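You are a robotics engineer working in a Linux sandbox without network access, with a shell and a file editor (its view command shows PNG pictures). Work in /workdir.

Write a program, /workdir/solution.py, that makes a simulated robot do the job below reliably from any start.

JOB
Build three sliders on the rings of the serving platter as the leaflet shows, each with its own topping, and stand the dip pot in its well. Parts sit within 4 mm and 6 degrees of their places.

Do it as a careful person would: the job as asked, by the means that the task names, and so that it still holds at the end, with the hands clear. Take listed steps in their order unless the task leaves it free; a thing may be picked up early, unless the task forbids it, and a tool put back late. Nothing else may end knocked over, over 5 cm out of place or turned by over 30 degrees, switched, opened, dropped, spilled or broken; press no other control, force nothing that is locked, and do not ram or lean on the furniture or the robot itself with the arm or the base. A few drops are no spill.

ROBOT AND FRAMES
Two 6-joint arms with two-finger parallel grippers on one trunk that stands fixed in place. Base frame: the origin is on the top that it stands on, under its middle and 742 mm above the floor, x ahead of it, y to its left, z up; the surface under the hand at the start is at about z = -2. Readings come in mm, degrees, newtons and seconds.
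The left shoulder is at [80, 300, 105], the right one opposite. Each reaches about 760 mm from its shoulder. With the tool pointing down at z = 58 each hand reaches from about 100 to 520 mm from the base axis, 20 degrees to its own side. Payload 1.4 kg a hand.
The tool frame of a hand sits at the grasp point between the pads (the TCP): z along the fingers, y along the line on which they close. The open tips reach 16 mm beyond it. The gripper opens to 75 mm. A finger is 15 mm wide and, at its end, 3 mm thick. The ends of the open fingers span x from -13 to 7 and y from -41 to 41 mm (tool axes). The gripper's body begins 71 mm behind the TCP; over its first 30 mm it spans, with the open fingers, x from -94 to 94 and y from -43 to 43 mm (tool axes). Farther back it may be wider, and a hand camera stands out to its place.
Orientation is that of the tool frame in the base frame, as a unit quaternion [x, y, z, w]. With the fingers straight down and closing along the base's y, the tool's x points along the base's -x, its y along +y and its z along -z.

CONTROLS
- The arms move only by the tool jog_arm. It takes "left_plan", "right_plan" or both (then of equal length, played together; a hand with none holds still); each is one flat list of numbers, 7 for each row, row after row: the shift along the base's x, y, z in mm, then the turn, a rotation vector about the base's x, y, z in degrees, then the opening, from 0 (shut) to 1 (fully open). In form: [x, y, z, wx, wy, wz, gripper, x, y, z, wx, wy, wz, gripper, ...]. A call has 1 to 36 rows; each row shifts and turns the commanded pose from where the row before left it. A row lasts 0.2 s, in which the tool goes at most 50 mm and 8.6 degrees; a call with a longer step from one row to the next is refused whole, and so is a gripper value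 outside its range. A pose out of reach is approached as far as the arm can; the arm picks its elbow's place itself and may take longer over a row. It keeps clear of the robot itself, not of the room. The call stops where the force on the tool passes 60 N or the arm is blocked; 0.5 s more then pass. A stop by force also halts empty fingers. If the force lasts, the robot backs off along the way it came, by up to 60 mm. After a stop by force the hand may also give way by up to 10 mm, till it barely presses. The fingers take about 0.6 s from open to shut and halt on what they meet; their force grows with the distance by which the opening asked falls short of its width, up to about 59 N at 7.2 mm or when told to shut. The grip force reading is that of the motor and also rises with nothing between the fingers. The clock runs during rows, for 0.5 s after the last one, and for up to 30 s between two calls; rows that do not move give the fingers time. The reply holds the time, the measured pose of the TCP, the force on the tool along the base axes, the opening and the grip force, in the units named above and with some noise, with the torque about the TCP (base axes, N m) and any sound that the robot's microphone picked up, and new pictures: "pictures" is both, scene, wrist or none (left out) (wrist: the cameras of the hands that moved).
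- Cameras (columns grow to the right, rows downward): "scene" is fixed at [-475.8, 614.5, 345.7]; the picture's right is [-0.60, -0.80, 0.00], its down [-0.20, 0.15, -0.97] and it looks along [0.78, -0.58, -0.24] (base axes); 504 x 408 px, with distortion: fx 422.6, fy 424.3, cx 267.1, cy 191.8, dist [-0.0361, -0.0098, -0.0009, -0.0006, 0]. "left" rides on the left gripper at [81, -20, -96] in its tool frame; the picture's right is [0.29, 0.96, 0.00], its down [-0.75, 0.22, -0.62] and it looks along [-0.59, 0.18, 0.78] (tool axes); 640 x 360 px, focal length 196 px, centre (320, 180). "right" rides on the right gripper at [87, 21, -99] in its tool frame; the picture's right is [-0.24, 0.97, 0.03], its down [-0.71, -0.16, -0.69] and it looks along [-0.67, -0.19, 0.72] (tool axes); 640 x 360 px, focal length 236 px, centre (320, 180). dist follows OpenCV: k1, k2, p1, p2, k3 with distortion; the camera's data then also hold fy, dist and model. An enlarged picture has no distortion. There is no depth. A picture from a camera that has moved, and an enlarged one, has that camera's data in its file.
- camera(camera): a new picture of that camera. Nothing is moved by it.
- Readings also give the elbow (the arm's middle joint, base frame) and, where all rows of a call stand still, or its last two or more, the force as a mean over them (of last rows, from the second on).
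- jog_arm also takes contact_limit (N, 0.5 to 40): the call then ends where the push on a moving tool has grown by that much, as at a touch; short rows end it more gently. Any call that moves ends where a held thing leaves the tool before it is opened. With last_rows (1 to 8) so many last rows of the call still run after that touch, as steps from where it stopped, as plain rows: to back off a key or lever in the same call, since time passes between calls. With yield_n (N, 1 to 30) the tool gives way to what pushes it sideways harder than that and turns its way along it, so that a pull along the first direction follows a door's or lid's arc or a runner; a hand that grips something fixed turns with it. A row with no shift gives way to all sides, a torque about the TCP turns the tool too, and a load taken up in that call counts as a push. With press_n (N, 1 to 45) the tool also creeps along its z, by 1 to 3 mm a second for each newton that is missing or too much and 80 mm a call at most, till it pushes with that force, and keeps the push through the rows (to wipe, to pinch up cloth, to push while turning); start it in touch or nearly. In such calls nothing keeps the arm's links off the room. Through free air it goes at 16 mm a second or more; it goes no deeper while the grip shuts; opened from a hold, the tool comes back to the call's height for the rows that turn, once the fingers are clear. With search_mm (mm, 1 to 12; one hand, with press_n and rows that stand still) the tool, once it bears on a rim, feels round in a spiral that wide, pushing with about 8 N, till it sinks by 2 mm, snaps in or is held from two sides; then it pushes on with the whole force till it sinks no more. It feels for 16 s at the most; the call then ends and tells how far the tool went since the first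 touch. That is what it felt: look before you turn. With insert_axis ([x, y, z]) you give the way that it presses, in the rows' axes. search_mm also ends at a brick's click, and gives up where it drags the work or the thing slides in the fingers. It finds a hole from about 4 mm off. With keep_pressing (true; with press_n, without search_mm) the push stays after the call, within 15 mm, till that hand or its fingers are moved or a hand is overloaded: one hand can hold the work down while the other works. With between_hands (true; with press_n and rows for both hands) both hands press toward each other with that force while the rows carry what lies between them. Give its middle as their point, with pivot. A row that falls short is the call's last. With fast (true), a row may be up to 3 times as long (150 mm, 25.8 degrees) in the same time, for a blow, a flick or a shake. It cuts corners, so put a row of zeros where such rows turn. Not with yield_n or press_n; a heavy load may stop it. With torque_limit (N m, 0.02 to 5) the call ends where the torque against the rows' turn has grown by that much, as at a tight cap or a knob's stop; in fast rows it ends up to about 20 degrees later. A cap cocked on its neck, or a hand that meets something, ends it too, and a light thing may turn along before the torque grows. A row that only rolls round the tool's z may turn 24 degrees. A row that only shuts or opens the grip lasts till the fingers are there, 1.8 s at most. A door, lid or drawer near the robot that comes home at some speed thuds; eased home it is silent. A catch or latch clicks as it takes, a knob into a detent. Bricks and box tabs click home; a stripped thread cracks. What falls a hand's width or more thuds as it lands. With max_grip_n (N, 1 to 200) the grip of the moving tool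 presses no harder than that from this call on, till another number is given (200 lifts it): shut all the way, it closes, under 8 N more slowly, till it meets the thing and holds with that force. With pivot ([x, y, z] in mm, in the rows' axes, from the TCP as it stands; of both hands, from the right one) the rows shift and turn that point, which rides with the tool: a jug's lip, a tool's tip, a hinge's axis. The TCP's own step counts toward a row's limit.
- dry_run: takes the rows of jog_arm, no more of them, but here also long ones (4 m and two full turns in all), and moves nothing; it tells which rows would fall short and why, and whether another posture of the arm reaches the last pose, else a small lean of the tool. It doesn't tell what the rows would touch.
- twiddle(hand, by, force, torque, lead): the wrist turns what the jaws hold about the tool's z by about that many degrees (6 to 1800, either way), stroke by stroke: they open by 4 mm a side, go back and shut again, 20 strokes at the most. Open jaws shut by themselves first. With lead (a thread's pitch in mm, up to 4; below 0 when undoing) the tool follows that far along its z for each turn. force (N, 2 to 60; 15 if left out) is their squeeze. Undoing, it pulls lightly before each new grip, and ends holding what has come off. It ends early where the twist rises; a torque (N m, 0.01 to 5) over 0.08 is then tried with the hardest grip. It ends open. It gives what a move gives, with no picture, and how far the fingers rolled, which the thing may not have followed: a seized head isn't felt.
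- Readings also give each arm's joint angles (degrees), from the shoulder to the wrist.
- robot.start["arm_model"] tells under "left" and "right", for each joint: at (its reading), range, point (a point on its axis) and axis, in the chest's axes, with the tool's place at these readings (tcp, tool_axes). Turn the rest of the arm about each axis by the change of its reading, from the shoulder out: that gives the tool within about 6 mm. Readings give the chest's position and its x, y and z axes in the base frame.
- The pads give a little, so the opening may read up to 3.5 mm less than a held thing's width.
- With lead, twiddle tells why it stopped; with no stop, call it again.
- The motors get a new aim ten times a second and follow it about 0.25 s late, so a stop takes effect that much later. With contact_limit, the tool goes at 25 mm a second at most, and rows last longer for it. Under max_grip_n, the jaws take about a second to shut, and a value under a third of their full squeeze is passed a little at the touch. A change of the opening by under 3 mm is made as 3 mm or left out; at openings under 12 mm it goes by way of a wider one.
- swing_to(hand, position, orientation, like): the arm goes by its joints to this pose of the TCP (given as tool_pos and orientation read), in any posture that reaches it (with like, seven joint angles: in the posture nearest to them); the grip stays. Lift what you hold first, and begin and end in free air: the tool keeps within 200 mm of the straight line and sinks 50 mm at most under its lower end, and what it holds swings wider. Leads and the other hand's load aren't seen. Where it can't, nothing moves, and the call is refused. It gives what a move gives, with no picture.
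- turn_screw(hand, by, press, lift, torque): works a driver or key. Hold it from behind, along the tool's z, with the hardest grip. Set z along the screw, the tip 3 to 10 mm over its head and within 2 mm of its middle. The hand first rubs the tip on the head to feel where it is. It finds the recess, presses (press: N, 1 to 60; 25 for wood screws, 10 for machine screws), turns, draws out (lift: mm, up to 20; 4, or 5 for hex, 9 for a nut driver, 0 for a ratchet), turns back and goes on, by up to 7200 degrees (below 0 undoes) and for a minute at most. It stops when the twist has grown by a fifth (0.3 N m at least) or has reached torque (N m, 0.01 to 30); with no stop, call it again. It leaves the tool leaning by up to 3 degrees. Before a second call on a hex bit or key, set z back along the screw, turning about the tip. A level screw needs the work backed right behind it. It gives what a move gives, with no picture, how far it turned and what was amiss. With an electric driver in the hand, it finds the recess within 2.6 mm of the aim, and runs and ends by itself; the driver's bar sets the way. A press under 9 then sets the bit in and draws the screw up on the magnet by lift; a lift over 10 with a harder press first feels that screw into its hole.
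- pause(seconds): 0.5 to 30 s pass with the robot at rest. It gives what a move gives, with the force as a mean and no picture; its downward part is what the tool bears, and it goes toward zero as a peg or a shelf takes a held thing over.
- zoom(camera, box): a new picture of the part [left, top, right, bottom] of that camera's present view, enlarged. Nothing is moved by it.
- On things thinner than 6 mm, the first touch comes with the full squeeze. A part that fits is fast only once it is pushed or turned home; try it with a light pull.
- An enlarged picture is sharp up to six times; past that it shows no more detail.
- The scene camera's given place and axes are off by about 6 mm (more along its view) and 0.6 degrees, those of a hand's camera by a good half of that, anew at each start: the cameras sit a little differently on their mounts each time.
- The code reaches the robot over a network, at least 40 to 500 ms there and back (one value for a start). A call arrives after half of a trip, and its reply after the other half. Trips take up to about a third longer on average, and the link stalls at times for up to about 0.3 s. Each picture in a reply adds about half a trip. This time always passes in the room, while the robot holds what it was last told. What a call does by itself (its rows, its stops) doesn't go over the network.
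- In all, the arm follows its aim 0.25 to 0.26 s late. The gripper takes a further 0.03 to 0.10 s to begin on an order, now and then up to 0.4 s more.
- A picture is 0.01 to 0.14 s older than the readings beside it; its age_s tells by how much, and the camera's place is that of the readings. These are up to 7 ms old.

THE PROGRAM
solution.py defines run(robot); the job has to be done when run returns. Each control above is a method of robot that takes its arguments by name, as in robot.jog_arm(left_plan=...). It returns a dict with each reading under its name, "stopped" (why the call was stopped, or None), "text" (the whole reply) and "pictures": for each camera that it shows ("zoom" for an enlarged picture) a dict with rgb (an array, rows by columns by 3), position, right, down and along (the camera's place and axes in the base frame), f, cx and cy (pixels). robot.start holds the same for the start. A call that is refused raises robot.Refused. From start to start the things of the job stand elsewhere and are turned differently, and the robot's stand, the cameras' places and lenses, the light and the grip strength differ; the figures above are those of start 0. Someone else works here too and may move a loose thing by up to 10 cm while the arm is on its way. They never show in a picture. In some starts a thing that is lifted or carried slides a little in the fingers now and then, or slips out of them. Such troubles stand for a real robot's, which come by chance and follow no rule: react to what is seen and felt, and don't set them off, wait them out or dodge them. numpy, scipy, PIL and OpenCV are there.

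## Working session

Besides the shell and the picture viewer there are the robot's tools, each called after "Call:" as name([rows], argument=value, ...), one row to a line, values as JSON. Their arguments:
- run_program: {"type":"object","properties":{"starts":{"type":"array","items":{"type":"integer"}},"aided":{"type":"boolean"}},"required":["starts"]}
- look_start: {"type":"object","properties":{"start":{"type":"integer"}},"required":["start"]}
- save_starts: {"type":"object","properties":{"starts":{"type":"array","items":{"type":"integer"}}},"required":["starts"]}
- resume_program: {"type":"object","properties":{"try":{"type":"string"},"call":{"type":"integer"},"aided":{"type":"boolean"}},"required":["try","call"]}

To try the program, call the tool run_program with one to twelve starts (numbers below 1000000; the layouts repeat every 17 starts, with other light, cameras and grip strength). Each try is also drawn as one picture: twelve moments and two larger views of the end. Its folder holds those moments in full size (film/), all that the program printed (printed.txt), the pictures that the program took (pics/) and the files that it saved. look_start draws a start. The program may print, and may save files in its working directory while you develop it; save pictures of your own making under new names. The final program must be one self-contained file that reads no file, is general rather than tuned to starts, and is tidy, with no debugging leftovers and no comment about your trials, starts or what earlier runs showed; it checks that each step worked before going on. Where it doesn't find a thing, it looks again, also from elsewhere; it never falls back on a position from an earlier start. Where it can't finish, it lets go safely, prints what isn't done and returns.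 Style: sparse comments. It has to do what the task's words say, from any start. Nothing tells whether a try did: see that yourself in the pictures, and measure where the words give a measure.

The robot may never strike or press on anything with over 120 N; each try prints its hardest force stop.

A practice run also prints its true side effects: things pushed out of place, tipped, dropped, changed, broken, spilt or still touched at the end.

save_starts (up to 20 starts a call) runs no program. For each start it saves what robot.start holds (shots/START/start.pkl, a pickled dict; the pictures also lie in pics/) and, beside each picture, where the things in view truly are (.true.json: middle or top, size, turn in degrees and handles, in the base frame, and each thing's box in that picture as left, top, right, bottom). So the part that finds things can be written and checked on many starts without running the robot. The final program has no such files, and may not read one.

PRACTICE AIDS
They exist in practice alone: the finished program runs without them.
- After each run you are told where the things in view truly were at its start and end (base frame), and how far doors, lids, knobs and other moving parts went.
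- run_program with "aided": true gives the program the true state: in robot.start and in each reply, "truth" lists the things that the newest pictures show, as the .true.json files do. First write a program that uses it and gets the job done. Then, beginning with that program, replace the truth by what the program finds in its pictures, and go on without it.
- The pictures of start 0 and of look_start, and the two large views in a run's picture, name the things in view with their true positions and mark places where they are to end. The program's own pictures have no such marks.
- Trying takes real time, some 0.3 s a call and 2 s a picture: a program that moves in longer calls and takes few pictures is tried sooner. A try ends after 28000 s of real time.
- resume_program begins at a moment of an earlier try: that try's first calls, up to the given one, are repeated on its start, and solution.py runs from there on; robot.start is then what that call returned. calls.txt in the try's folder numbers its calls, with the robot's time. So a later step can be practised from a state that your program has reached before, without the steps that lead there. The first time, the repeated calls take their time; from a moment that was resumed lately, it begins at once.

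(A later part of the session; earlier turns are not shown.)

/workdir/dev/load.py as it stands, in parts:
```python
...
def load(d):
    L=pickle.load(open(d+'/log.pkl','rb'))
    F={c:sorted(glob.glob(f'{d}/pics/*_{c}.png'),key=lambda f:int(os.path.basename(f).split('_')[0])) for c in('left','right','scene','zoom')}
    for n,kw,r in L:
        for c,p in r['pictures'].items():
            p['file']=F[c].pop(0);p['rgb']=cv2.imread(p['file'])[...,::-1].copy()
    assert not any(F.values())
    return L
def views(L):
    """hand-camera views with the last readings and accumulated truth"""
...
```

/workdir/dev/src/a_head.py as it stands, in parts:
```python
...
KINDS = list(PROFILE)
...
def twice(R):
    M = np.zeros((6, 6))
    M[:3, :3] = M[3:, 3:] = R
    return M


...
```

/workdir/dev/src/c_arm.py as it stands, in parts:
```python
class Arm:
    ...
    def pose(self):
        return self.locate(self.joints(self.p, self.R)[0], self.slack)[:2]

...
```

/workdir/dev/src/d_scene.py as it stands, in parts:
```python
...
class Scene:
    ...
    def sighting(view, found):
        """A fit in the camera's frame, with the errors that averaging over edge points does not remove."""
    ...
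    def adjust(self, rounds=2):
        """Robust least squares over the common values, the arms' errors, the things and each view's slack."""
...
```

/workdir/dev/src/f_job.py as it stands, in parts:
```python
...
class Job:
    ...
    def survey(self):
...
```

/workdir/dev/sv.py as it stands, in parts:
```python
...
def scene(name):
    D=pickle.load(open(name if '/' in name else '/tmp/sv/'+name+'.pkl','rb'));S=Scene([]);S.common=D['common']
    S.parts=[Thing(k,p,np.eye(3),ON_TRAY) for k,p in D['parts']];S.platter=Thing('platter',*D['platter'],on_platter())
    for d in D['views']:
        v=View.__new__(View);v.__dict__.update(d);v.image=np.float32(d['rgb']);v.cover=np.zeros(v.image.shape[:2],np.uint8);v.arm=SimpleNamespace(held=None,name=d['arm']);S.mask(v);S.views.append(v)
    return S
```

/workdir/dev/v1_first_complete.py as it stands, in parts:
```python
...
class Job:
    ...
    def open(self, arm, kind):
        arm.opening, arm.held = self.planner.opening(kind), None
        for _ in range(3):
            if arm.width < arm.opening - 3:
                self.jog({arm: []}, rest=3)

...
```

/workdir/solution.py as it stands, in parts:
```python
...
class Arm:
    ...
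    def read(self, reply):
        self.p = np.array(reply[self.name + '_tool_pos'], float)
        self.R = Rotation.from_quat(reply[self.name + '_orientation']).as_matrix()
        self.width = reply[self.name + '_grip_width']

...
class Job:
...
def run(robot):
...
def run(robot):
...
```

```bash
cd /workdir && cat dev/src/c_arm.py dev/src/e_plan.py
```

```text
class Arm:
    """Kinematics of one arm, its latest readings, and the errors that separate them from its real pose."""

    # Expected errors: joint zeros, joint gains, sag with reach, base shift and turn, tool shift and turn.
    SPREAD = np.r_[np.array([.7, .9, .7, 2.5, 2.5, 2.5, .15, .3, .3, .3, .5, .15, .3, .3]) * DEG,
                   9, 7, 4, np.array([.6, .9, .3]) * DEG, 1, 1, 1, np.full(3, .4 * DEG)]

    def __init__(self, name, start):
        model, chest, real = start['arm_model'][name], np.array(start['chest position']), [0, 1, 3, 4, 5, 6]
        self.name, self.side = name, 1 if name == 'left' else -1
        self.limits = ((np.array(model['range']) - np.array(model['at'])[:, None]) * DEG)[real]
        self.points = np.array(model['point'])[real] + chest
        self.axes = np.array([a / norm(a) for a in np.array(model['axis'])[real]])
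        self.tcp, self.tool = model['tcp'] + chest, rot(rotvec(np.array(model['tool_axes']).T))
        self.base = self.points[0] * [1, 1, 0]
        self.wrist = self.points[5] + self.axes[5] * ((self.points[4] - self.points[5]) @ self.axes[5])
        self.errors, self.slack = np.zeros(len(self.SPREAD)), np.zeros(6)
        self.opening, self.held, self.last_view = 75., None, None
        self.read(start)
        view = View(start['pictures'][name])
        self.stated_eye, self.eye_axes = (view.p - self.p) @ self.R, self.R.T @ view.R
        self.eye = self.stated_eye

    def read(self, reply):
        self.p = np.array(reply[self.name + '_tool_pos'], float)
        self.R = Rotation.from_quat(reply[self.name + '_orientation']).as_matrix()
        self.width = reply[self.name + '_grip_width']

    def joints(self, p, R):
        """Joint angles, counted from those at the start, and how many degrees they stay within their limits."""
        turn = R @ self.tool.T
        wrist, rest = p + turn @ (self.wrist - self.tcp) - self.base, self.wrist - self.base
        swing = np.arctan2(wrist[1], wrist[0]) - np.arctan2(rest[1], rest[0])
        back, across = rot(-swing * UP), self.axes[1]
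        plane = np.cross(across, UP) - 1j * UP
        roll_axis = back @ turn @ self.axes[5]
        yaw = np.arcsin(self.axes[5] @ across) - np.arcsin(np.clip(roll_axis @ across, -1, 1))
        pitch = np.angle((roll_axis @ plane) / (self.axes[5] @ plane))
        roll = rotvec((rot(pitch * across) @ rot(yaw * self.axes[4])).T @ back @ turn) @ self.axes[5]
        upper, fore, hand = np.diff([*self.points[1:4], self.wrist], axis=0) @ plane
        span = (back @ wrist + self.base - self.points[1]) @ plane - hand * np.exp(1j * pitch)
        cosine = (abs(span) ** 2 - abs(upper) ** 2 - abs(fore) ** 2) / (2 * abs(upper * fore))
        bend = np.arccos(np.clip(cosine, -1, 1))
        elbow = bend - np.angle(fore / upper)
        shoulder = np.angle(span / (upper + fore * np.exp(1j * elbow)))
        q = np.array([swing * self.axes[0, 2], shoulder, elbow, pitch - shoulder - elbow, yaw, roll])
        read_and_true = np.array([q, q + self.errors[:6]])
        margin = np.minimum(read_and_true - self.limits[:, 0], self.limits[:, 1] - read_and_true).min()
        return q, min(margin, bend - 22 * DEG) / DEG

    def locate(self, q, slack):
        """The hand's true pose at these joint angles, and how it depends on the errors."""
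        e = self.errors
        blend = np.hstack([np.eye(6), np.diag(q), q[1] * np.eye(6)[:, 2:4]])
        R = rot(e[17:20])
        t = self.base + e[14:17] - R @ self.base
        points, axes = [], []
        for point, axis, angle in zip(self.points, self.axes, q + blend @ e[:14]):
            points.append(R @ point + t)
            axes.append(R @ axis)
            R = R @ rot(angle * axis)
            t = points[-1] - R @ point
        p, R = R @ (self.tcp + self.tool @ e[20:23]) + t, R @ self.tool @ rot(e[23:26])
        by_joint = np.vstack([np.cross(axes, p - points).T, np.transpose(axes)])
        return p + slack[:3], rot(slack[3:]) @ R, np.hstack([by_joint @ blend, lever(p - self.base), twice(R)])

    def pose(self):
        return self.locate(self.joints(self.p, self.R)[0], self.slack)[:2]

    def reading_for(self, p, R):
        """What the arm reads when the hand truly is at this pose, and the joints' margin there."""
        read_p, read_R = p, R
        for _ in range(4):
            q, margin = self.joints(read_p, read_R)
            true_p, true_R, _ = self.locate(q, self.slack)
            read_p, read_R = read_p + p - true_p, R @ true_R.T @ read_R
        return read_p, read_R, margin

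    def reading_within_reach(self, p, R):
        """The reading for this pose, with the fingers leaning outward as far as the joints need it."""
        axis = rot(self.bearing(p) * DEG * UP) @ [0, -DEG, 0]
        readings = (self.reading_for(p, rot(tilt * axis) @ R) for tilt in range(0, 25, 2))
        return next((reading for reading in readings if reading[2] > 1), self.reading_for(p, R))[:2]

    def nudge(self, shift):
        """A row that shifts the hand and leaves the wrist joints, which have the most play, as they are."""
        J = self.locate(self.joints(self.p, self.R)[0], self.slack)[2][:, :3]
        # The stretched arm sinks as it draws in.
        reach = apart(self.p, self.base)
        shift = shift + max(reach - apart(self.p + shift, self.base), 0) * max(reach - 260, 0) / 300 * UP
        return np.r_[shift, J[3:] @ solve(J[:3], shift) / DEG]

    def bearing(self, p):
        return np.arctan2(p[1] - self.base[1], p[0] - self.base[0]) / DEG

    def station(self, outward, reach, z, tilt=0):
        bearing = self.side * outward
        return self.base + rot(bearing * DEG * UP) @ [reach, 0, z], attitude(bearing, tilt)


def attitude(yaw, tilt):
    """Fingers down, closing level, their tips leaning by tilt toward the direction yaw."""
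    return rot(yaw * DEG * UP) @ rot([0, -tilt * DEG, 0]) @ DOWN


TILTS = (0, 10, 20, 28)
STOPS = [np.array([x, 45., 0.]) for x in (-112, 116, -65, -25)]
TIP_HEIGHT = {'dip pot': 17., 'bottom bun': 3.5, 'patty': 3., 'overturned dip pot': 4., 'overturned top bun': 14.}


def hand_points(arm, width):
    """Points on the fingers, the gripper's body, the wrist and the camera, in the tool frame."""
    points = []
    for side in (-1, 1):
        sections = finger(width, side)
        rings = np.concatenate([np.linspace(a, b, 7) for a, b in zip(sections[:4], sections[1:])])
        points.append(np.linspace(rings[:, [0, 3]], rings[:, [1, 2]], 5).reshape(-1, 3))
    points.append(list(product((-125, -90), (-40, 0, 40), (-150,))))
    points.append(arm.eye + np.array(list(product((-15, 0, 15), (-15, 0, 15), (-35, -18, 0)))) @ arm.eye_axes.T)
    return np.vstack(points)


def headroom(arm):
    """The room to keep under the hand: more under a tall part, which may slide down in the fingers."""
    return max(13, 0.7 * HEIGHT[arm.held.part.kind] + 4) if arm.held else 13


class Planner:
    """Chooses how to hold a part, and how high to travel, so that the hand touches nothing else."""

    def __init__(self, scene):
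        self.scene = scene

    def opening(self, kind):
        return min(75., 2 * RADIUS[kind] * self.scene.size + 12)

    def obstacles(self, X, ignore=None):
        """For each thing, how far the points are outside its footprint, and the height of its top."""
        scene = self.scene
        for part in scene.parts:
            if part is not ignore:
                yield apart(X, part.p) - RADIUS[part.kind] * scene.size, scene.top(part)
        if scene.platter:
            yield scene.outside(X), scene.platter.p[2]
        for middle, R, half in scene.trays():
            yield abs((abs((X - middle) @ R) - half)[..., :2].max(-1)) - 3, scene.common[0] + TRAY_RIM

    def clearance(self, X, foot, ignore):
        gaps = [np.maximum(outside, X[:, 2] - top).min() for outside, top in self.obstacles(X, ignore)
                if top > foot[2] + 2]
        # The leaflet leans back from somewhere behind the work.
        leaflet = max(440, foot[0] + 50) + 0.52 * (X[:, 2] - self.scene.common[0]) - X[:, 0]
        return min(gaps + [leaflet.min()])

    def grip_pose(self, kind, foot, axes, yaw, tilt):
        R = attitude(yaw, tilt)
        offset = -R @ [-2 + 0.07 * tilt, 0, 14]
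        offset[2] = TIP_HEIGHT.get(kind, 2.5) - (finger(0, 1)[0] @ R[2]).min()
        return foot + axes @ offset, axes @ R

    def approach(self, arm, part, foot, axes, tilt, height, avoid=()):
        """The best way for this arm to hold the part at this place: its cost and its yaw."""
        bearing, opening, options = arm.bearing(foot), self.opening(part.kind), []
        closing = [finger(opening - by, side)[0] for by in (8, 16, 24) for side in (-1, 1)]
        points = np.vstack([hand_points(arm, opening), *closing])
        posts = [np.zeros(3)] + [other.base + other.errors[14:17] for other in self.scene.arms]
        girth = np.where(points[:, 0] > 40, 54, 76)
        for turn in range(-100, 101, 10) if apart(foot, arm.base) < 620 else ():
            p, R = self.grip_pose(part.kind, foot, axes, bearing + turn, tilt)
            X = p + points @ R.T
            gap, room = self.clearance(X, foot, part), min((apart(X, post) - girth).min() for post in posts)
            if gap > -3 and room > 0:
                cost = (turn / 45) ** 2 + max(0, 8 - gap) ** 2 / 3 + max(0, 25 - room) ** 2 / 100
                cost += sum(20 * (abs(bearing + turn - yaw) < 35) for other, yaw in avoid if other is arm)
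                options.append((cost, bearing + turn, p, R))
        for cost, yaw, p, R in sorted(options, key=lambda o: o[0]):
            ends = p, p + max(height - foot[2], 0) * UP
            if all(arm.joints(e, R)[1] > -15 for e in ends) and all(arm.reading_for(e, R)[2] > 2.5 for e in ends):
                return cost, yaw
        return np.inf, None

    def direct(self, part, source, axes, target, avoid=()):
        """The best single carry."""
        height = max([self.scene.top(p) for p in self.scene.parts] + [source[2], target[2]]) + 14
        best = SimpleNamespace(cost=np.inf)
        for tilt, arm in product(TILTS, self.scene.arms):
            cost = (tilt / 14) ** 2
            if cost < best.cost:
                place_cost = self.approach(arm, part, target, np.eye(3), tilt, height)[0]
                if cost + place_cost < best.cost:
                    pick_cost, yaw = self.approach(arm, part, source, axes, tilt, height, avoid)
                    if cost + place_cost + pick_cost < best.cost:
                        best = SimpleNamespace(cost=cost + place_cost + pick_cost, part=part, arm=arm, tilt=tilt,
                                               yaw=yaw, stop=None)
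        return best

    def route(self, part, target, avoid):
        """The next carry: to the target, or to a free place on the platter from which the other arm goes on."""
        scene, axes = self.scene, lean(part.R[:, 2])
        best = self.direct(part, part.p, axes, target, avoid)
        for stop in filter(self.free, STOPS):
            if best.cost > 6:
                first = self.direct(part, part.p, axes, scene.spot(stop), avoid)
                first.cost += 6 + self.direct(part, scene.spot(stop), np.eye(3), target).cost
                if first.cost < best.cost:
                    best, first.stop = first, stop
        return best

    def aside(self, part, avoid):
        """The best carry to a free place."""
        scene, best = self.scene, SimpleNamespace(cost=np.inf)
        for stop in self.free_places():
            plan = self.direct(part, part.p, lean(part.R[:, 2]), scene.spot(stop), avoid)
            plan.cost += apart(part.p, scene.spot(stop)) / 100
            if plan.cost < best.cost:
                best, plan.stop = plan, stop
        return best

    def turn_over(self, part, avoid):
        """One hand takes up an overturned part; then the other takes it over and sets it on a free place."""
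        upright, plans = Thing(OVERTURNED[part.kind], part.p, part.R, None), [SimpleNamespace(cost=np.inf)]
        for giver, taker in self.scene.arms, self.scene.arms[::-1]:
            ways = {tilt: self.approach(giver, part, part.p, lean(part.R[:, 2]), tilt, 90, avoid) for tilt in TILTS}
            for stop in self.free_places():
                then = SimpleNamespace(part=upright, arm=taker, tilt=0, stop=stop)
                place_cost = self.approach(taker, upright, self.scene.spot(stop), np.eye(3), 0, 90)[0] + stop[2] / 4
                plans += [SimpleNamespace(cost=(tilt / 14) ** 2 + cost + place_cost, part=part, arm=giver, tilt=tilt,
                                          yaw=yaw, stop=stop, then=then) for tilt, (cost, yaw) in ways.items()]
        return min(plans, key=lambda plan: plan.cost)

    def free_places(self):
        """On the platter, or on a tray where a part has lain."""
        vacated = [self.scene.local(former.p) for anchors, *_ in self.scene.rims for former in anchors]
        return filter(self.free, STOPS + vacated)

    def free(self, point):
        return all(apart(self.scene.local(part.p), point) > 64 for part in self.scene.parts)

    def travel_height(self, arm, p, R):
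        """The least height of the tool at which it can swing over to this pose."""
        points = hand_points(arm, max(arm.width, arm.opening))[::3]
        if arm.held:
            points = np.vstack([points, arm.held.p + self.scene.size * CLOUD[arm.held.part.kind][::5] @ arm.held.R.T])
        X = np.vstack([at * [1, 1, 0] + points @ axes.T for at, axes in sweep(arm, *arm.pose(), p, R, 40)])
        floor = np.full(len(X), self.scene.common[0] + TRAY_RIM)
        for outside, top in self.obstacles(X):
            floor = np.where(outside < 12, np.maximum(floor, top), floor)
        return (floor - X[:, 2]).max() + headroom(arm)


def sweep(arm, p0, R0, p1, R1, n):
    """Poses of an eased move that goes round the arm's base."""
    def polar(p, R):
        bearing = arm.bearing(p) * DEG
        turn = np.angle((R[1, 1] - R[0, 0] - 1j * (R[0, 1] + R[1, 0])) / np.exp(1j * bearing))
        return np.array([bearing, apart(p, arm.base), p[2], bearing + turn])

    a, b = polar(p0, R0), polar(p1, R1)
    tip, poses = rotvec(rot((a[3] - b[3]) * UP) @ R1 @ R0.T), []
    for t in (1 - np.cos(np.linspace(0, np.pi, n + 1))) / 2:
        bearing, reach, z, yaw = a + t * (b - a)
        # Close to the base the camera needs room to pass.
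        turning = min(t, 1 - t) * abs(b[3] - b[0] - a[3] + a[0]) / (20 * DEG)
        reach += max(0, 175 - reach) * min(1, turning)
        poses.append((arm.base + rot(bearing * UP) @ [reach, 0, z], rot((yaw - a[3]) * UP) @ rot(t * tip) @ R0))
    return poses
```

```bash
cd /workdir && for f in env.py replay.py sv.py survey.py t67.py t68.py ev.py logger.py; do echo "=== $f"; cat dev/$f; done; ls runs | tail -30
```

```text
=== env.py
import sys,glob,time;sys.path.insert(0,'/workdir/dev')
from load import *; from mont import mont
for f in sorted(glob.glob('/workdir/dev/src/*.py')):exec(compile(open(f).read(),f,'exec'))
np.set_printoptions(precision=2,suppress=True,linewidth=200)
def dots(im,U,col,k=1,r=12):
    for u in U: cv2.circle(im,tuple(map(int,np.clip(((u+.5)*k-.5)*16,-1e6,1e6))),r,col,-1,cv2.LINE_AA,4)
def show(v,k=1,g=.7): return cv2.resize(np.uint8(255*(v.image[...,::-1]/255)**g),None,fx=k,fy=k,interpolation=cv2.INTER_CUBIC)
def drawfit(im,f,k=1):dots(im,f.points[f.on_edge],(0,255,0),k);dots(im,f.points[~f.on_edge],(0,0,255),k)
def label(im,u,t):cv2.putText(im,t,(int(u[0])-20,int(u[1])),0,.4,(255,255,0),1,cv2.LINE_AA)
def snaps(d,f=None):
    L=pickle.load(open(d+'/log.pkl','rb'));SN=pickle.load(open(f or d+'/snap.pkl','rb'))
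    F={c:sorted(glob.glob(f'{d}/pics/*_{c}.png'),key=lambda f:int(os.path.basename(f).split('_')[0])) for c in('left','right','scene','zoom')}
    for n,kw,r in L:
        for c,p in r['pictures'].items():p['file']=F[c].pop(0) if F[c] else None
    for sn in SN:
        (c,p),=L[sn['call']][2]['pictures'].items();sn['pic']=p;sn['zoom']=c=='zoom';sn['file']=p['file'];sn['truth']=L[sn['call']][2].get('truth')
    return {sn['n']:sn for sn in SN}
def restore(sn):
    v=View({**sn['pic'],'rgb':cv2.imread(sn['file'])[...,::-1]});S=Scene([]);S.common=sn['common']
    for k in('p','R','hand_p','hand_R','width'):setattr(v,k,sn[k])
    h=sn['held'];v.arm=SimpleNamespace(held=h and SimpleNamespace(part=Thing(h[0],None,None,None),p=h[1],R=h[2],size=h[3]))
    S.parts=[Thing(*t[:4]) for t in sn['parts']];S.platter=Thing('platter',*sn['platter'],on_platter());S.mask(v);return S,v
def overlay(sn,k=1):
    S,v=restore(sn);im=show(v,k);h=v.arm.held
    for kind,p,R,s,rank in [(t.kind,t.p,t.R,S.size,v.rank.get(t,0)) for t in S.parts+[S.platter] if t is S.platter or not S.covered(t)]+([(h.part.kind,v.hand_p+v.hand_R@h.p,v.hand_R@h.R,h.size,200)] if h else []):
        f=fit(v,kind,p,R,s,8.,1.5,rank)
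        if f and norm(p-v.p)<400:
            drawfit(im,f,k);label(im,f.points.mean(0)*k,f'{kind[:3]} m{f.match:.2f} s{f.shown:.2f} L{likeness(v,f,rank):.2f}')
    label(im,(25,12),str(sn['n']));return im
def light(d):
    L=pickle.load(open(d+'/log.pkl','rb'))
    for p in L[0][2]['pictures'].values():p['rgb']=np.zeros((2,2,3))
    return L
=== replay.py
import sys,os,pickle;sys.path.insert(0,'/workdir/dev')
from load import load
d=os.path.abspath(sys.argv[1]);L=load(d)
class R:
    class Refused(Exception):pass
    start=L[0][2];i=0
    def __getattr__(s,n):
        def f(**kw):
            s.i+=1;assert L[s.i][0]==n,(s.i,n,L[s.i][0]);return L[s.i][2]
        return f
src=open('/workdir/solution.py').read();os.makedirs('/tmp/rp',exist_ok=True);os.chdir('/tmp/rp');exec(src);run(R())
=== sv.py
from env import *
def scene(name):
    D=pickle.load(open(name if '/' in name else '/tmp/sv/'+name+'.pkl','rb'));S=Scene([]);S.common=D['common']
    S.parts=[Thing(k,p,np.eye(3),ON_TRAY) for k,p in D['parts']];S.platter=Thing('platter',*D['platter'],on_platter())
    for d in D['views']:
        v=View.__new__(View);v.__dict__.update(d);v.image=np.float32(d['rgb']);v.cover=np.zeros(v.image.shape[:2],np.uint8);v.arm=SimpleNamespace(held=None,name=d['arm']);S.mask(v);S.views.append(v)
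    return S
=== survey.py
def proj(c,p):
    d=np.array(p)-c['position'];z=d@c['along']
    return np.array([c['cx']+c['f']*(d@c['right'])/z,c['cy']+c['f']*(d@c['down'])/z])
def run(robot):
    b=B(robot);H=(('left',1),('right',-1));T={}
    def upd(r):
        for t in r.get('truth',[]): T[(t['name'],tuple(t['centre']))]=t
    upd(robot.start)
    b.g={'left':0,'right':0}
    for az in(15,-15,-50):
        upd(b.go({h:(polar(h,az,150,160),pose(sg*az)) for h,sg in H},pictures='wrist',hold=2))
    mid=[t for t in T.values() if t['name']=='cream tray'][0]['centre'][1]+330
    if mid>-50: goal=(np.array([260,mid+170,190]),pose(25,20))
    else: goal=(np.array([260,mid+270,190]),pose(10,20))
    r=b.go({'left':goal,'right':(polar('right',0,150,160),pose(0))},pictures='wrist');upd(r)
    L=[t for t in T.values() if 'leaflet' in t['name']]
    c=np.array(L[0]['centre']) if L else np.array([600,mid,130])
    u=proj(r['pictures']['left'],c+[-55,130,-60]);u=np.clip(u,[107,60],[533,300])
    upd(robot.zoom(camera='left',box=[int(u[0]-107),int(u[1]-60),int(u[0]+107),int(u[1]+60)]))
    b.g={'left':1,'right':1}
    b.go({h:(polar(h,0,200,150),pose(0)) for h,sg in H},pictures='wrist',hold=3)
    for h,sg in H: robot.zoom(camera=h,box=[213,120,427,240])
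    rng=np.random.default_rng(int(robot.start['pictures']['left']['f']*10))
    P=[t for t in T.values() if t['name'].startswith('serv')][0]
    k=P['size'][0]/300;a=np.radians(P['yaw']);u=np.array([np.cos(a),np.sin(a)]);v=np.array([-u[1],u[0]])
    pts=[np.array(P['centre'][:2])+k*(x*u+y*v) for x,y in((-95,-32),(0,-32),(95,-32),(48,45))]
    parts=[np.array(t['centre'][:2]) for t in T.values() if t['name'].split()[-1] in('bun','patty','slice','pot')]
    for h,sg in H:
        for p,z in [(p,70) for p in parts if (p[1]-mid)*sg>0]+[(p,rng.uniform(55,100)) for p in pts]:
            d=p-[60,300*sg];r=np.linalg.norm(d);az=np.degrees(np.arctan2(d[1],d[0]))
            if r<200 or r>510: continue
            tilt=0 if r<340 else 12 if r<440 else 20
            Rm=pose(az,tilt)@Rot.from_euler('z',rng.uniform(-40,40)*(tilt<15),degrees=True).as_matrix()
            b.go({h:(np.r_[p,z],Rm)},pictures='wrist',hold=2)
        b.go({h:(polar(h,0,200,150),pose(0))})
    print('done')
=== t67.py
# estimated vs true place of each part just after it was put, in the camera's level frame
import sys,pickle,numpy as np,os
np.set_printoptions(precision=2,suppress=True,linewidth=200)
NM={'dip pot':'dip','bottom bun':'bot','patty':'fri','tomato':'tom','onion':'oni','pineapple':'pin','top bun':'ses'}
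A={}
for d in sys.argv[1:]:
    if not os.path.exists(d+'/log.pkl'):continue
    L=pickle.load(open(d+'/log.pkl','rb'));SN=pickle.load(open(d+'/snap.pkl','rb'))
    if not L[0][2].get('truth'):continue
    for a,b,c in zip(SN,SN[1:],SN[2:]):
        if a['held'] and not b['held'] and L[c['call']][0]=='zoom' and a['held'][0] in NM:
            kind,p,R,rest,seen=c['parts'][-1];T=L[b['call']][2]['truth']
            P=[t for t in T if t['name'].startswith('serv')]
            if not seen or not P:continue
            P=P[0];s=P['size'][0]/300;y=np.radians(P['yaw']);Q=np.array([[np.cos(y),-np.sin(y)],[np.sin(y),np.cos(y)]])
            G=np.array([[-98,-32],[0,-32],[98,-32],[49,45]]);est=((p-c['platter'][0])@c['platter'][1])[:2]-G*c['common'][2];k=np.linalg.norm(est,axis=1).argmin();est=est[k]
            tr=[(np.array(t['centre'][:2])-P['centre'][:2])@Q-G[k]*s for t in T if 'centre' in t and t['name'][:3]==NM[kind]]
            if not tr or np.linalg.norm(est)>8:continue
            tr=min(tr,key=np.linalg.norm)
            if np.linalg.norm(tr)>10:continue
            e=(c['p']-p)[:2]@Q;e/=np.linalg.norm(e);M=np.array([e,[-e[1],e[0]]]).T
            A.setdefault((kind,c['arm']),[]).append(np.r_[est@M,tr@M,(tr-est)@M,tr-est,k])
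for k in sorted(A):
    x=np.array(A[k]);print(f'{k[0]:11}{k[1]:6}',len(x),'est',x[:,:2].mean(0),x[:,:2].std(0),'true',x[:,2:4].mean(0),x[:,2:4].std(0),'diff',x[:,4:6].mean(0),x[:,4:6].std(0))
x=np.vstack([A[k] for k in A])
for k in range(4):print(k,x[x[:,8]==k,6:8].mean(0),x[x[:,8]==k,6:8].std(0))
print(np.percentile(np.linalg.norm(x[:,:2],axis=1),[50,80,90,95,99]),np.percentile(np.linalg.norm(x[:,2:4],axis=1),[50,80,90,95,99]),np.percentile(np.linalg.norm(x[:,4:6],axis=1),[50,80,90,95,99]))
=== t68.py
import sys,pickle,numpy as np,os
np.set_printoptions(precision=2,suppress=True,linewidth=200)
Z={};S={};E=[]
for d in sys.argv[1:]:
    if not os.path.exists(d+'/log.pkl'):continue
    L=pickle.load(open(d+'/log.pkl','rb'));T=None
    for n,kw,r in L:
        if r['pictures'] and r.get('truth') and any(t['name'].startswith('serv') for t in r['truth']):T=r['truth']
    if not T or 'complete' not in open(d+'/out.txt').read():continue
    P=[t for t in T if t['name'].startswith('serv')][0];s=P['size'][0]/300;a=np.radians(P['yaw']);R=np.array([[np.cos(a),-np.sin(a)],[np.sin(a),np.cos(a)]])
    G=np.array([[-98,-32],[0,-32],[98,-32],[49,45]])*s;m=(0,'')
    for t in T:
        if 'centre' in t and t['name'].split()[-1] in('bun','patty','slice','pot'):
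            e=np.linalg.norm((np.array(t['centre'][:2])-P['centre'][:2])@R-G,axis=1);k=t['name'][:3]
            if e.min()<8:
                z={'dip':12,'bot':8,'fri':23,'tom':35,'oni':35,'pin':35.5,'ses':54+(e.argmin()==2)}[k]+9
                Z.setdefault(k,[]).append([t['centre'][2]-P['centre'][2]-z*s,*(np.array(t['foot_top_z'])-P['foot_top_z'][1])/s,*np.array(t['size'])/s]);m=max(m,(round(float(e.min()),1),k))
    E.append(f'{d[5:8]}/{d[-3:]} {m[0]}{m[1]}')
for k,x in Z.items():print(k,len(x),np.mean(x,0),np.std(x,0))
print(E)
=== ev.py
import sys,pickle,numpy as np,re,glob
np.set_printoptions(precision=1,suppress=True,linewidth=200)
for d in sys.argv[1:]:
    o=open(d+'/out.txt').read();L=pickle.load(open(d+'/log.pkl','rb'))
    c=lambda w:o.count(w)
    print(d.split('/')[-1],'|',[l for l in o.split('\n') if l[:1] not in(' ','')][-1][:70],'| plans',c('PLAN'),'stock',c('stock'),'moved',c('moved'),'found',c('found '),'shift',c('shifted'),'!!',c('!!'),'notseen',c('not seen'),'t',[r['time'] for _,_,r in L if 'time' in r][-1])
    T=None
    for n,kw,r in L:
        if r['pictures'] and r.get('truth') and any(t['name'].startswith('serv') for t in r['truth']):T=r['truth']
    if not T:continue
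    P=[t for t in T if t['name'].startswith('serv')][0];s=P['size'][0]/300;a=np.radians(P['yaw']);R=np.array([[np.cos(a),-np.sin(a)],[np.sin(a),np.cos(a)]])
    G=np.array([[-98,-32],[0,-32],[98,-32],[49,45]])*s;out=[[],[],[],[]]
    for t in sorted([t for t in T if 'centre' in t],key=lambda t:t['centre'][2]):
        if t['name'].split()[-1] in('bun','patty','slice','pot'):
            e=np.linalg.norm((np.array(t['centre'][:2])-P['centre'][:2])@R-G,axis=1)
            if e.min()<30:out[e.argmin()].append(f"{t['name'][:3]} {e.min():.1f}"+(f"/{t['tilt']}°" if t['tilt'] else ''))
    print('     ',' | '.join(' '.join(x) for x in out))
=== logger.py


# ---- development logger ----
import pickle as _pk, traceback as _tb
_LOG = []
np.set_printoptions(precision=1, suppress=True, linewidth=200)
_run = run
class _Spy:
    def __init__(s, r):
        s._r = r; s.start = r.start; s.Refused = r.Refused; s._keep('start', {}, r.start)
    def _keep(s, n, kw, r):
        d = dict(r); d['pictures'] = {c: {a: b for a, b in p.items() if a != 'rgb'} for c, p in r.get('pictures', {}).items()}
        _LOG.append((n, kw, d))
    def __getattr__(s, n):
        f = getattr(s._r, n)
        def g(**kw):
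            try: r = f(**kw)
            except s.Refused as e:
                _LOG.append((n, kw, {'refused': str(e), 'pictures': {}})); raise
            s._keep(n, kw, r); return r
        return g
_SNAP = []
_update = Scene.update
def _upd(self, view, things):
    pre = (view.p, view.R, [(t.kind, t.p, t.R) for t in self.parts])
    r = _update(self, view, things); h = view.arm.held
    _SNAP.append(dict(n=len(self.views), call=len(_LOG) - 1, arm=view.arm.name, p=view.p, R=view.R, hand_p=view.hand_p, hand_R=view.hand_R, width=view.width, common=self.common.copy(), pre=pre,
        parts=[(t.kind, t.p, t.R, t.rest, t in view.seen) for t in self.parts], platter=(self.platter.p, self.platter.R), held=h and (h.part.kind, h.p, h.R, h.size)))
    return r
Scene.update = _upd
def run(robot):
    import contextlib
    with open('out.txt', 'w') as f, contextlib.redirect_stdout(f):
        try: _run(_Spy(robot))
        except Exception: print(_tb.format_exc())
    _pk.dump(_SNAP, open('snap.pkl', 'wb'))
    _pk.dump(_LOG, open('log.pkl', 'wb'))
    print([l for l in open('out.txt').read().split('\n') if l[:1] not in (' ', '')][-1][:120])
037_start409
037_start410
037_start411
037_start412
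037_start413
037_start414
037_start415
037_start416
038_start417
038_start418
038_start419
038_start420
038_start421
038_start422
038_start423
038_start424
039_start357
039_start363
040_start363
041_start363
042_start358
042_start360
042_start364
042_start366
043_start360
044_start362
044_start368
044_start370
044_start373
044_start374
```

```bash
cd /workdir && cp -r dev/src dev/src_bak11 && cat dev/load.py dev/ed.py dev/inject.py && ls runs | sed 's/_start.*//' | uniq -c | tail -22 && ls runs/044_start362
```

```text
import pickle,glob,cv2,numpy as np,os
def load(d):
    L=pickle.load(open(d+'/log.pkl','rb'))
    F={c:sorted(glob.glob(f'{d}/pics/*_{c}.png'),key=lambda f:int(os.path.basename(f).split('_')[0])) for c in('left','right','scene','zoom')}
    for n,kw,r in L:
        for c,p in r['pictures'].items():
            p['file']=F[c].pop(0);p['rgb']=cv2.imread(p['file'])[...,::-1].copy()
    assert not any(F.values())
    return L
def views(L):
    """hand-camera views with the last readings and accumulated truth"""
    last=None;out=[]
    for n,kw,r in L:
        if 'time' in r:last=r
        for c,p in r['pictures'].items():
            h=kw['camera'] if c=='zoom' else c
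            out.append(dict(hand=h,pic=p,read=last,truth=r.get('truth'),zoom=c=='zoom',call=n))
    return out
DATA=sorted(glob.glob('/workdir/runs/00[78]_start*'))
def sub(f,a,b,n=1):
    f='/workdir/dev/src/'+[x for x in __import__('os').listdir('/workdir/dev/src') if x.startswith(f)][0]
    s=open(f).read();assert s.count(a)>=1,(f,a);assert n==0 or s.count(a)==1,(f,a,s.count(a));open(f,'w').write(s.replace(a,b))

# ---- development: overturn parts on purpose (INJECT) ----
_rng, _serve, _todo = np.random.default_rng(), Job.serve, {'dip pot', 'bottom bun', 'top bun'}
def _flip(self, part):
    scene, kind = self.scene, part.kind
    giver = self.arms[int(part.p[1] < scene.platter.p[1])]; taker = self.arms[giver is self.arms[0]]
    for tilt in TILTS:
        cost, yaw = self.planner.approach(giver, part, part.p, np.eye(3), tilt, 60)
        if cost < 15: break
    new = Thing('overturned ' + kind, part.p, part.R, None); SQUEEZE[new.kind] = SQUEEZE[kind]
    for _ in range(500):
        p = np.array([_rng.uniform(150, 480), _rng.uniform(-450, 450), 0])
        rim = [(abs((p - m) @ R) - h)[:2].max() for m, R, h in scene.trays()]
        if abs(scene.outside(p)) < 32 or min(np.abs(rim)) < 34 or not self.planner.free(scene.local(p)) or apart(scene.local(p), WELL) < 50: continue
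        if min(rim) > 0 and abs(p[1]) > 230: continue
        p[2] = scene.level(on_platter() if scene.outside(p) < 0 else ON_TRAY if min(rim) < 0 else ON_TABLE)
        if self.planner.approach(taker, new, p, np.eye(3), 0, 90)[0] < 8: break
    plan = SimpleNamespace(part=part, arm=giver, tilt=tilt, yaw=yaw, stop=None, then=SimpleNamespace(arm=taker, tilt=0, part=new))
    print('PLAN INJECT flip', kind, tilt, p, scene.local(p))
    if not (self.hover(plan) and self.pick(plan)): return
    self.hand_over(plan)
    self.put(plan.then, scene.local(p))
    scene.parts = [q for q in scene.parts if q.kind not in OVERTURNED]
    print('PLAN INJECT done')
def _serve2(self, step):
    if KIT[step] in _todo and _rng.random() < (1 if step == 0 else .7):
        _todo.remove(KIT[step])
        _flip(self, [p for p in self.scene.parts if p.kind == KIT[step] and p not in self.served][0])
    return _serve(self, step)
Job.serve = _serve2
      1 023
      6 024
     10 025
      1 026
      8 027
      4 028
      4 029
      8 030
      7 031
      9 032
      8 033
      3 034
      5 035
      9 036
      9 037
      8 038
      2 039
      1 040
      1 041
      4 042
      1 043
      5 044
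calls.txt
film
film.png
log.pkl
out.txt
pics
printed.txt
snap.pkl
solution.py
```

```bash
cd /workdir && cat > dev/t78.py <<'EOF'
# replay a run with its own code; at key moments redo the adjustment with the weight in the right frame
import sys,os,pickle,copy as cp,inspect as ins,re;sys.path.insert(0,'/workdir/dev')
from load import load
d=os.path.abspath(sys.argv[1]);L=load(d)
class Rb:
    class Refused(Exception):pass
    start=L[0][2];i=0
    def __getattr__(s,n):
        def f(**kw):
            s.i+=1;assert L[s.i][0]==n,(s.i,n,L[s.i][0]);return L[s.i][2]
        return f
src=open(d+'/solution.py').read();w='/tmp/rp/'+os.path.basename(d);os.makedirs(w,exist_ok=True);os.chdir(w);exec(src)
rb=Rb();OUT=[]
def keep(tag,job,arm,part):
    memo={id(v.image):None for v in job.scene.views}|{id(v.cover):None for v in job.scene.views}
    for v in job.scene.views:
        if hasattr(v,'detections'):memo[id(v.detections)]=None
    OUT.append((tag,rb.i,cp.deepcopy((job.scene,arm,part),memo)))
_g,_r,_c=Job.grasp,Job.release,Job.put
def g(self,arm,part):
    _g(self,arm,part);keep('grasp',self,arm,part)
def r(self,arm):
    keep('release',self,arm,arm.held.part);_r(self,arm)
def c(self,plan,point):
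    part=_c(self,plan,point);keep('put',self,plan.arm,part);return part
Job.grasp,Job.release,Job.put=g,r,c
run(rb)
pickle.dump(OUT,open('/tmp/rp/'+os.path.basename(d)+'.pkl','wb'));print(d,rb.i,len(L),len(OUT))
EOF
export OMP_NUM_THREADS=1 OPENBLAS_NUM_THREADS=1
for r in 030 031 032 033 034 035 036 042 044; do d=$(ls -d runs/${r}_* | head -1); python3 - <<EOF
import pickle,os
d='$d'
print(d, os.path.exists(d+'/log.pkl') and bool(pickle.load(open(d+'/log.pkl','rb'))[0][2].get('truth')))
EOF
done; time python3 dev/t78.py $(ls -d runs/036_* | head -1)
```

```text
runs/030_start207 True
runs/031_start221 True
runs/032_start306 False
runs/033_start315 False
runs/034_start314 True
runs/035_start310 True
runs/036_start357 True
runs/042_start358 True
runs/044_start362 TrueTraceback (most recent call last):
  File "/workdir/dev/t78.py", line 19, in <module>
    _g,_r,_c=Job.grasp,Job.release,Job.put
             ^^^^^^^^^
AttributeError: type object 'Job' has no attribute 'grasp'

real	0m2.498s
user	0m1.788s
sys	0m0.088s
```

```bash
cd /workdir && python3 - <<'EOF'
s=open('dev/t78.py').read()
s=s.replace("_g,_r,_c=Job.grasp,","_g,_r,_c=Job.follow_held,").replace("Job.grasp,Job.release,Job.put=","Job.follow_held,Job.release,Job.put=")
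s=s.replace("""def g(self,arm,part):
    _g(self,arm,part);keep('grasp',self,arm,part)""","""def g(self,arm,lifted=True):
    if not lifted:keep('grasp',self,arm,arm.held.part)
    return _g(self,arm,lifted)""")
open('dev/t78.py','w').write(s)
EOF
export OMP_NUM_THREADS=1 OPENBLAS_NUM_THREADS=1
grep -n "def follow_held\|def put\|def release" runs/036_start357/solution.py runs/035_start310/solution.py runs/031_start221/solution.py
time python3 dev/t78.py runs/036_start357; tail -3 /tmp/rp/036_start357/out.txt; ls -la /tmp/rp/*.pkl
```

```text
runs/036_start357/solution.py:1230:    def release(self, arm):
runs/036_start357/solution.py:1263:    def follow_held(self, arm, lifted=True):
runs/036_start357/solution.py:1328:    def put_back(self, arm):
runs/036_start357/solution.py:1334:    def put(self, plan, point):
runs/035_start310/solution.py:1228:    def release(self, arm):
runs/035_start310/solution.py:1261:    def follow_held(self, arm, lifted=True):
runs/035_start310/solution.py:1326:    def put_back(self, arm):
runs/035_start310/solution.py:1332:    def put(self, plan, point):
runs/031_start221/solution.py:1208:    def release(self, arm):
runs/031_start221/solution.py:1237:    def follow_held(self, arm, lifted=True):
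runs/031_start221/solution.py:1302:    def put_back(self, arm):
runs/031_start221/solution.py:1308:    def put(self, plan, point):
The platter is complete.
/workdir/runs/036_start357 449 450 42
   placed top bun (array([ 1.2, -1.3,  0. ]), array([-0.,  0.]))
The platter is complete.
      travel [ 207.3 -403.3  145. ] [ 1.2 -1.   0.3] 66.3
-rw-r--r-- 1 agent agent 7166933 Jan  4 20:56 /tmp/rp/036_start357.pkl
-rw-r--r-- 1 agent agent  349820 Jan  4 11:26 /tmp/rp/log.pkl
-rw-r--r-- 1 agent agent  101227 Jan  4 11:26 /tmp/rp/snap.pkl
real	0m30.733s
user	0m30.113s
sys	0m0.294s
```

```bash
cd /workdir && python3 - <<'EOF'
import sys;sys.path.insert(0,'/workdir/dev'); from ed import sub
sub('d',"""                    weighted.append(sighting.weight @ rows[-1] / (1 + miss @ sighting.weight @ miss / sighting.trust))
""","""                    weight = axes @ sighting.weight @ axes.T
                    weighted.append(weight @ rows[-1] / (1 + miss @ weight @ miss / sighting.trust))
""")
sub('d',"""                m, own = len(columns), np.eye(6 * len(view.seen))
""","""                m, own, axes = len(columns), np.eye(6 * len(view.seen)), twice(view.R)
""")
EOF
export OMP_NUM_THREADS=1 OPENBLAS_NUM_THREADS=1
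time (ls -d runs/036_* runs/035_* runs/031_* | xargs -P2 -n1 python3 dev/t78.py)
```

```text
The platter is complete.
/workdir/runs/031_start221 390 391 39
The platter is complete.
/workdir/runs/031_start222 391 392 39
The platter is complete.
/workdir/runs/031_start223 416 417 42
The platter is complete.
/workdir/runs/031_start224 450 451 45
The platter is complete.
/workdir/runs/031_start225 407 408 39
The platter is complete.
/workdir/runs/031_start226 403 404 39
The platter is complete.
/workdir/runs/031_start247 385 386 39
AssertionError: (156, 'camera', 'jog_arm')
/workdir/runs/035_start310 156 520 13
AssertionError: (174, 'jog_arm', 'camera')
/workdir/runs/035_start312 174 540 16
AssertionError: (152, 'jog_arm', 'camera')
/workdir/runs/035_start315 152 518 13
AssertionError: (157, 'jog_arm', 'camera')
/workdir/runs/035_start320 157 653 13
AssertionError: (178, 'jog_arm', 'camera')
/workdir/runs/035_start321 178 551 16
The platter is complete.
/workdir/runs/036_start357 449 450 42
The platter is complete.
/workdir/runs/036_start359 511 512 48
The platter is complete.
/workdir/runs/036_start361 460 461 45
The platter is complete.
/workdir/runs/036_start363 407 408 39
The platter is complete.
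/workdir/runs/036_start367 456 457 42
The platter is complete.
/workdir/runs/036_start365 478 479 42
The platter is complete.
/workdir/runs/036_start369 428 429 42
The platter is complete.
/workdir/runs/036_start371 426 427 41
The platter is complete.
/workdir/runs/036_start372 632 633 60
real	6m24.137s
user	11m36.541s
sys	0m6.650s
```

```bash
cd /workdir && cat > dev/t79.py <<'EOF'
# paired comparison: stored estimates vs the present adjust()
from env import *
import __main__
for k in ('Scene','Arm','Thing','View'):setattr(__main__,k,globals()[k])
NM={'dip pot':'dip','bottom bun':'bot','patty':'fri','tomato':'tom','onion':'oni','pineapple':'pin','top bun':'ses'}
G=np.array([[-98,-32],[0,-32],[98,-32],[49,45]])
A=[];S=[];B=[]
for f in sorted(glob.glob('/tmp/rp/03[16]_*.pkl')):
    O=pickle.load(open(f,'rb'));L=pickle.load(open('/workdir/runs/'+os.path.basename(f)[:-4]+'/log.pkl','rb'))
    for a,b,c in zip(O,O[1:],O[2:]):
        if (a[0],b[0],c[0])!=('grasp','release','put') or c[2][2] is None:continue
        T=[r['truth'] for n,kw,r in L[b[1]:c[1]+1] if n=='camera'][0];P=[t for t in T if t['name'].startswith('serv')]
        if not P:continue
        P=P[0];s=P['size'][0]/300;y=np.radians(P['yaw']);Q=np.array([[np.cos(y),-np.sin(y)],[np.sin(y),np.cos(y)]])
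        row=[]
        for new in (0,1):
            if new:
                for x in (a,b,c):
                    sc,arm,part=x[2];sc.adjust(4);arm.slack=[v for v in sc.views if v.arm is arm and v.seen][-1].slack
            sc,arm,part=a[2];p,R=arm.pose();foot=(part.p-p)@R
            if not new:foot0=foot
            sc,arm,_=b[2];p,R=arm.pose();pred=((p+R@(arm.held.p+(foot-foot0)*[0.3,0,1])-sc.platter.p)@sc.platter.R)
            sc,arm,part=c[2];est=((part.p-sc.platter.p)@sc.platter.R)[:2]-G*sc.size;k=norm(est,axis=1).argmin()
            e=(sc.views[-1].p-part.p)[:2]@Q;e/=norm(e);M=np.array([e,[-e[1],e[0]]]).T
            tr=[(np.array(t['centre'][:2])-P['centre'][:2])@Q-G[k]*s for t in T if 'centre' in t and t['name'][:3]==NM[part.kind]]
            if not tr or norm(est[k])>8:break
            tr=min(tr,key=norm)
            row.append(np.r_[(tr-est[k])@M,(tr-pred[:2]+G[k]*sc.size)@M,pred[2],sc.size-s,foot,(est[k]-pred[:2]+G[k]*sc.size)@M,KINDS.index(part.kind)])
        else:A.append(row)
A=np.array(A);np.save('/tmp/A.npy',A);pc=lambda x:np.percentile(norm(x,axis=1),[50,80,90,95,99])
for new in (0,1):
    x=A[:,new];print('new' if new else 'old',len(x))
    print(' true-est ',x[:,:2].mean(0),x[:,:2].std(0),pc(x[:,:2]));print(' true-pred',x[:,2:4].mean(0),x[:,2:4].std(0),pc(x[:,2:4]));print(' est-pred ',x[:,9:11].mean(0),x[:,9:11].std(0),pc(x[:,9:11]));print(' size',100*x[:,5].mean(),100*x[:,5].std())
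    for k in range(7):
        y=x[x[:,-1]==k];print('   ',KINDS[k][:6],y[:,:4].mean(0),y[:,:4].std(0))
D=A[:,1]-A[:,0];print('pred z change',D[:,4].mean(),D[:,4].std(),'foot change',D[:,6:9].mean(0),D[:,6:9].std(0))
EOF
export OMP_NUM_THREADS=1 OPENBLAS_NUM_THREADS=1; time python3 dev/t79.py
```

```text
old 221
 true-est  [-0.26  0.11] [0.86 0.56] [0.86 1.35 1.63 1.89 2.37]
 true-pred [-0.05  0.08] [1.03 0.95] [1.11 1.77 2.21 2.5  3.38]
 est-pred  [ 0.22 -0.02] [0.93 0.76] [0.94 1.51 1.86 2.12 2.87]
 size 0.09709394920028307 0.20798319146339891
    dip po [ 0.35 -0.18 -0.33 -0.11] [0.63 0.48 0.98 1.06]
    bottom [0.05 0.12 0.15 0.32] [0.7  0.51 1.25 1.06]
    patty [-0.15  0.07 -0.04  0.22] [0.86 0.55 0.98 0.88]
    tomato [-0.73  0.11 -0.03  0.01] [0.76 0.58 0.69 0.85]
    onion [-0.25  0.09  0.36 -0.2 ] [0.61 0.58 0.67 0.87]
    pineap [-0.32  0.18  0.   -0.09] [0.9  0.64 0.87 0.71]
    top bu [-0.74  0.21 -0.33 -0.07] [0.83 0.56 0.96 0.92]
new 221
 true-est  [-0.13  0.07] [0.68 0.54] [0.75 1.08 1.35 1.51 1.93]
 true-pred [0.   0.06] [1.   0.94] [1.08 1.65 2.11 2.53 3.34]
 est-pred  [ 0.13 -0.01] [0.81 0.73] [0.83 1.38 1.63 1.94 2.95]
 size 0.03609380872510487 0.180528762327039
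    dip po [ 0.15 -0.14 -0.23 -0.13] [0.57 0.49 0.98 1.05]
    bottom [0.07 0.13 0.17 0.3 ] [0.6  0.48 1.24 1.04]
    patty [-0.3   0.11 -0.04  0.22] [0.62 0.54 0.94 0.88]
    tomato [ 0.28 -0.11  0.03 -0.02] [0.52 0.58 0.74 0.86]
    onion [ 0.01  0.01  0.46 -0.24] [0.58 0.57 0.63 0.86]
    pineap [-0.1   0.14  0.03 -0.11] [0.69 0.62 0.74 0.63]
    top bu [-0.44  0.11 -0.22 -0.11] [0.73 0.55 0.95 0.9 ]
pred z change -0.03444891747403206 0.4142247324665579 foot change [ 0.28  0.01 -0.07] [0.39 0.1  0.43]
real	1m1.943s
user	1m1.804s
sys	0m0.062s
```

```bash
cd /workdir && cat > dev/t80.py <<'EOF'
# survey replay with a given source dir; compares the map with the places later measured close up
import sys,glob,os,pickle,io,contextlib;sys.path.insert(0,'/workdir/dev')
import cv2,numpy as np
for f in sorted(glob.glob(sys.argv[1]+'/*.py')):exec(compile(open(f).read(),f,'exec'))
np.set_printoptions(precision=1,suppress=True,linewidth=200)
for d in sys.argv[2:]:
    if not os.path.exists(d+'/log.pkl'):continue
    L=pickle.load(open(d+'/log.pkl','rb'))[:60];SN=pickle.load(open(d+'/snap.pkl','rb'))
    F={c:sorted(glob.glob(f'{d}/pics/*_{c}.png'),key=lambda f:int(os.path.basename(f).split('_')[0])) for c in('left','right','scene','zoom')}
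    for n,kw,r in L:
        for c,p in r['pictures'].items():p['rgb']=cv2.imread(F[c].pop(0))[...,::-1].copy()
    class Rb:
        class Refused(Exception):pass
        start=L[0][2];i=0
        def __getattr__(s,n):
            def f(**kw):
                s.i+=1;assert L[s.i][0]==n and L[s.i][1].get('pictures')==kw.get('pictures'),(s.i,n,L[s.i][0]);return L[s.i][2]
            return f
    job=Job(Rb());o=io.StringIO()
    try:
        with contextlib.redirect_stdout(o):job.survey()
    except Exception as e:print(d[5:],'FAIL',repr(e),[l for l in o.getvalue().split('\n') if 'stock' in l]);continue
    S=job.scene;last=SN[-1];close=[]
    for a,b in zip(SN,SN[1:]):
        if b['held'] and not a['held']:
            gone=[t for t in a['parts'] if all(norm(t[1]-u[1])>3 for u in b['parts'])]
            if len(gone)==1:
                e=min([p.p-gone[0][1] for p in S.parts if p.kind==gone[0][0]] or [np.full(3,99)],key=norm)
                if norm(e)<25:close.append(e)
    close=np.array(close)
    print(d[5:],o.getvalue().count('stock'),open(d+'/out.txt').read().count('stock'),len(S.rims),len(close),*np.round([norm(close[:,:2],axis=1).mean(),norm(close[:,:2],axis=1).max(),close[:,2].mean(),100*(S.size-last['common'][2]),norm(S.platter.p-last['platter'][0])],2),flush=True)
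EOF
export OMP_NUM_THREADS=1 OPENBLAS_NUM_THREADS=1
R=$(ls -d runs/02[5789]_* runs/03[0-6]_* runs/04[24]_*)
(python3 dev/t80.py dev/src $R > /tmp/sv_new.txt &  python3 dev/t80.py dev/src_bak11 $R > /tmp/sv_old.txt; wait)
python3 - <<'EOF'
import numpy as np
np.set_printoptions(precision=2,suppress=True,linewidth=200)
for n in ('old','new'):
    L=open(f'/tmp/sv_{n}.txt').read().strip().split('\n');print(n,[l for l in L if 'FAIL' in l])
    x=np.array([[float(v) for v in l.split()[1:]] for l in L if 'FAIL' not in l]);print(len(x),x.mean(0),x.std(0),abs(x).max(0),sep='\n')
EOF
```

```text
Still running in the background as job /tmp/bash_jobs.1000/913f0378c1fd (pid 13350).
```

```bash
cat /tmp/bash_jobs.1000/913f0378c1fd/stdout /tmp/bash_jobs.1000/913f0378c1fd/stderr
```

```text
old []
67
[ 1.04  1.16  2.   12.67  2.78  5.34  0.74 -0.59  2.64]
[0.21 0.56 0.   2.17 1.68 3.62 1.09 0.46 2.72]
[ 2.    4.    2.   17.    9.21 17.87  3.38  1.66 18.16]
new []
51
[ 1.04  1.2   2.   12.51  2.15  4.04  0.3  -0.45  1.94]
[0.19 0.63 0.   1.49 1.26 3.18 0.96 0.44 1.59]
[ 2.    4.    2.   14.    8.35 21.02  3.02  1.5   9.94]
Traceback (most recent call last):
  File "/workdir/dev/t80.py", line 31, in <module>
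    print(d[5:],o.getvalue().count('stock'),open(d+'/out.txt').read().count('stock'),len(S.rims),len(close),*np.round([norm(close[:,:2],axis=1).mean(),norm(close[:,:2],axis=1).max(),close[:,2].mean(),100*(S.size-last['common'][2]),norm(S.platter.p-last['platter'][0])],2),flush=True)
                                                                                                                            ~~~~~^^^^^^
IndexError: too many indices for array: array is 1-dimensional, but 2 were indexed
```

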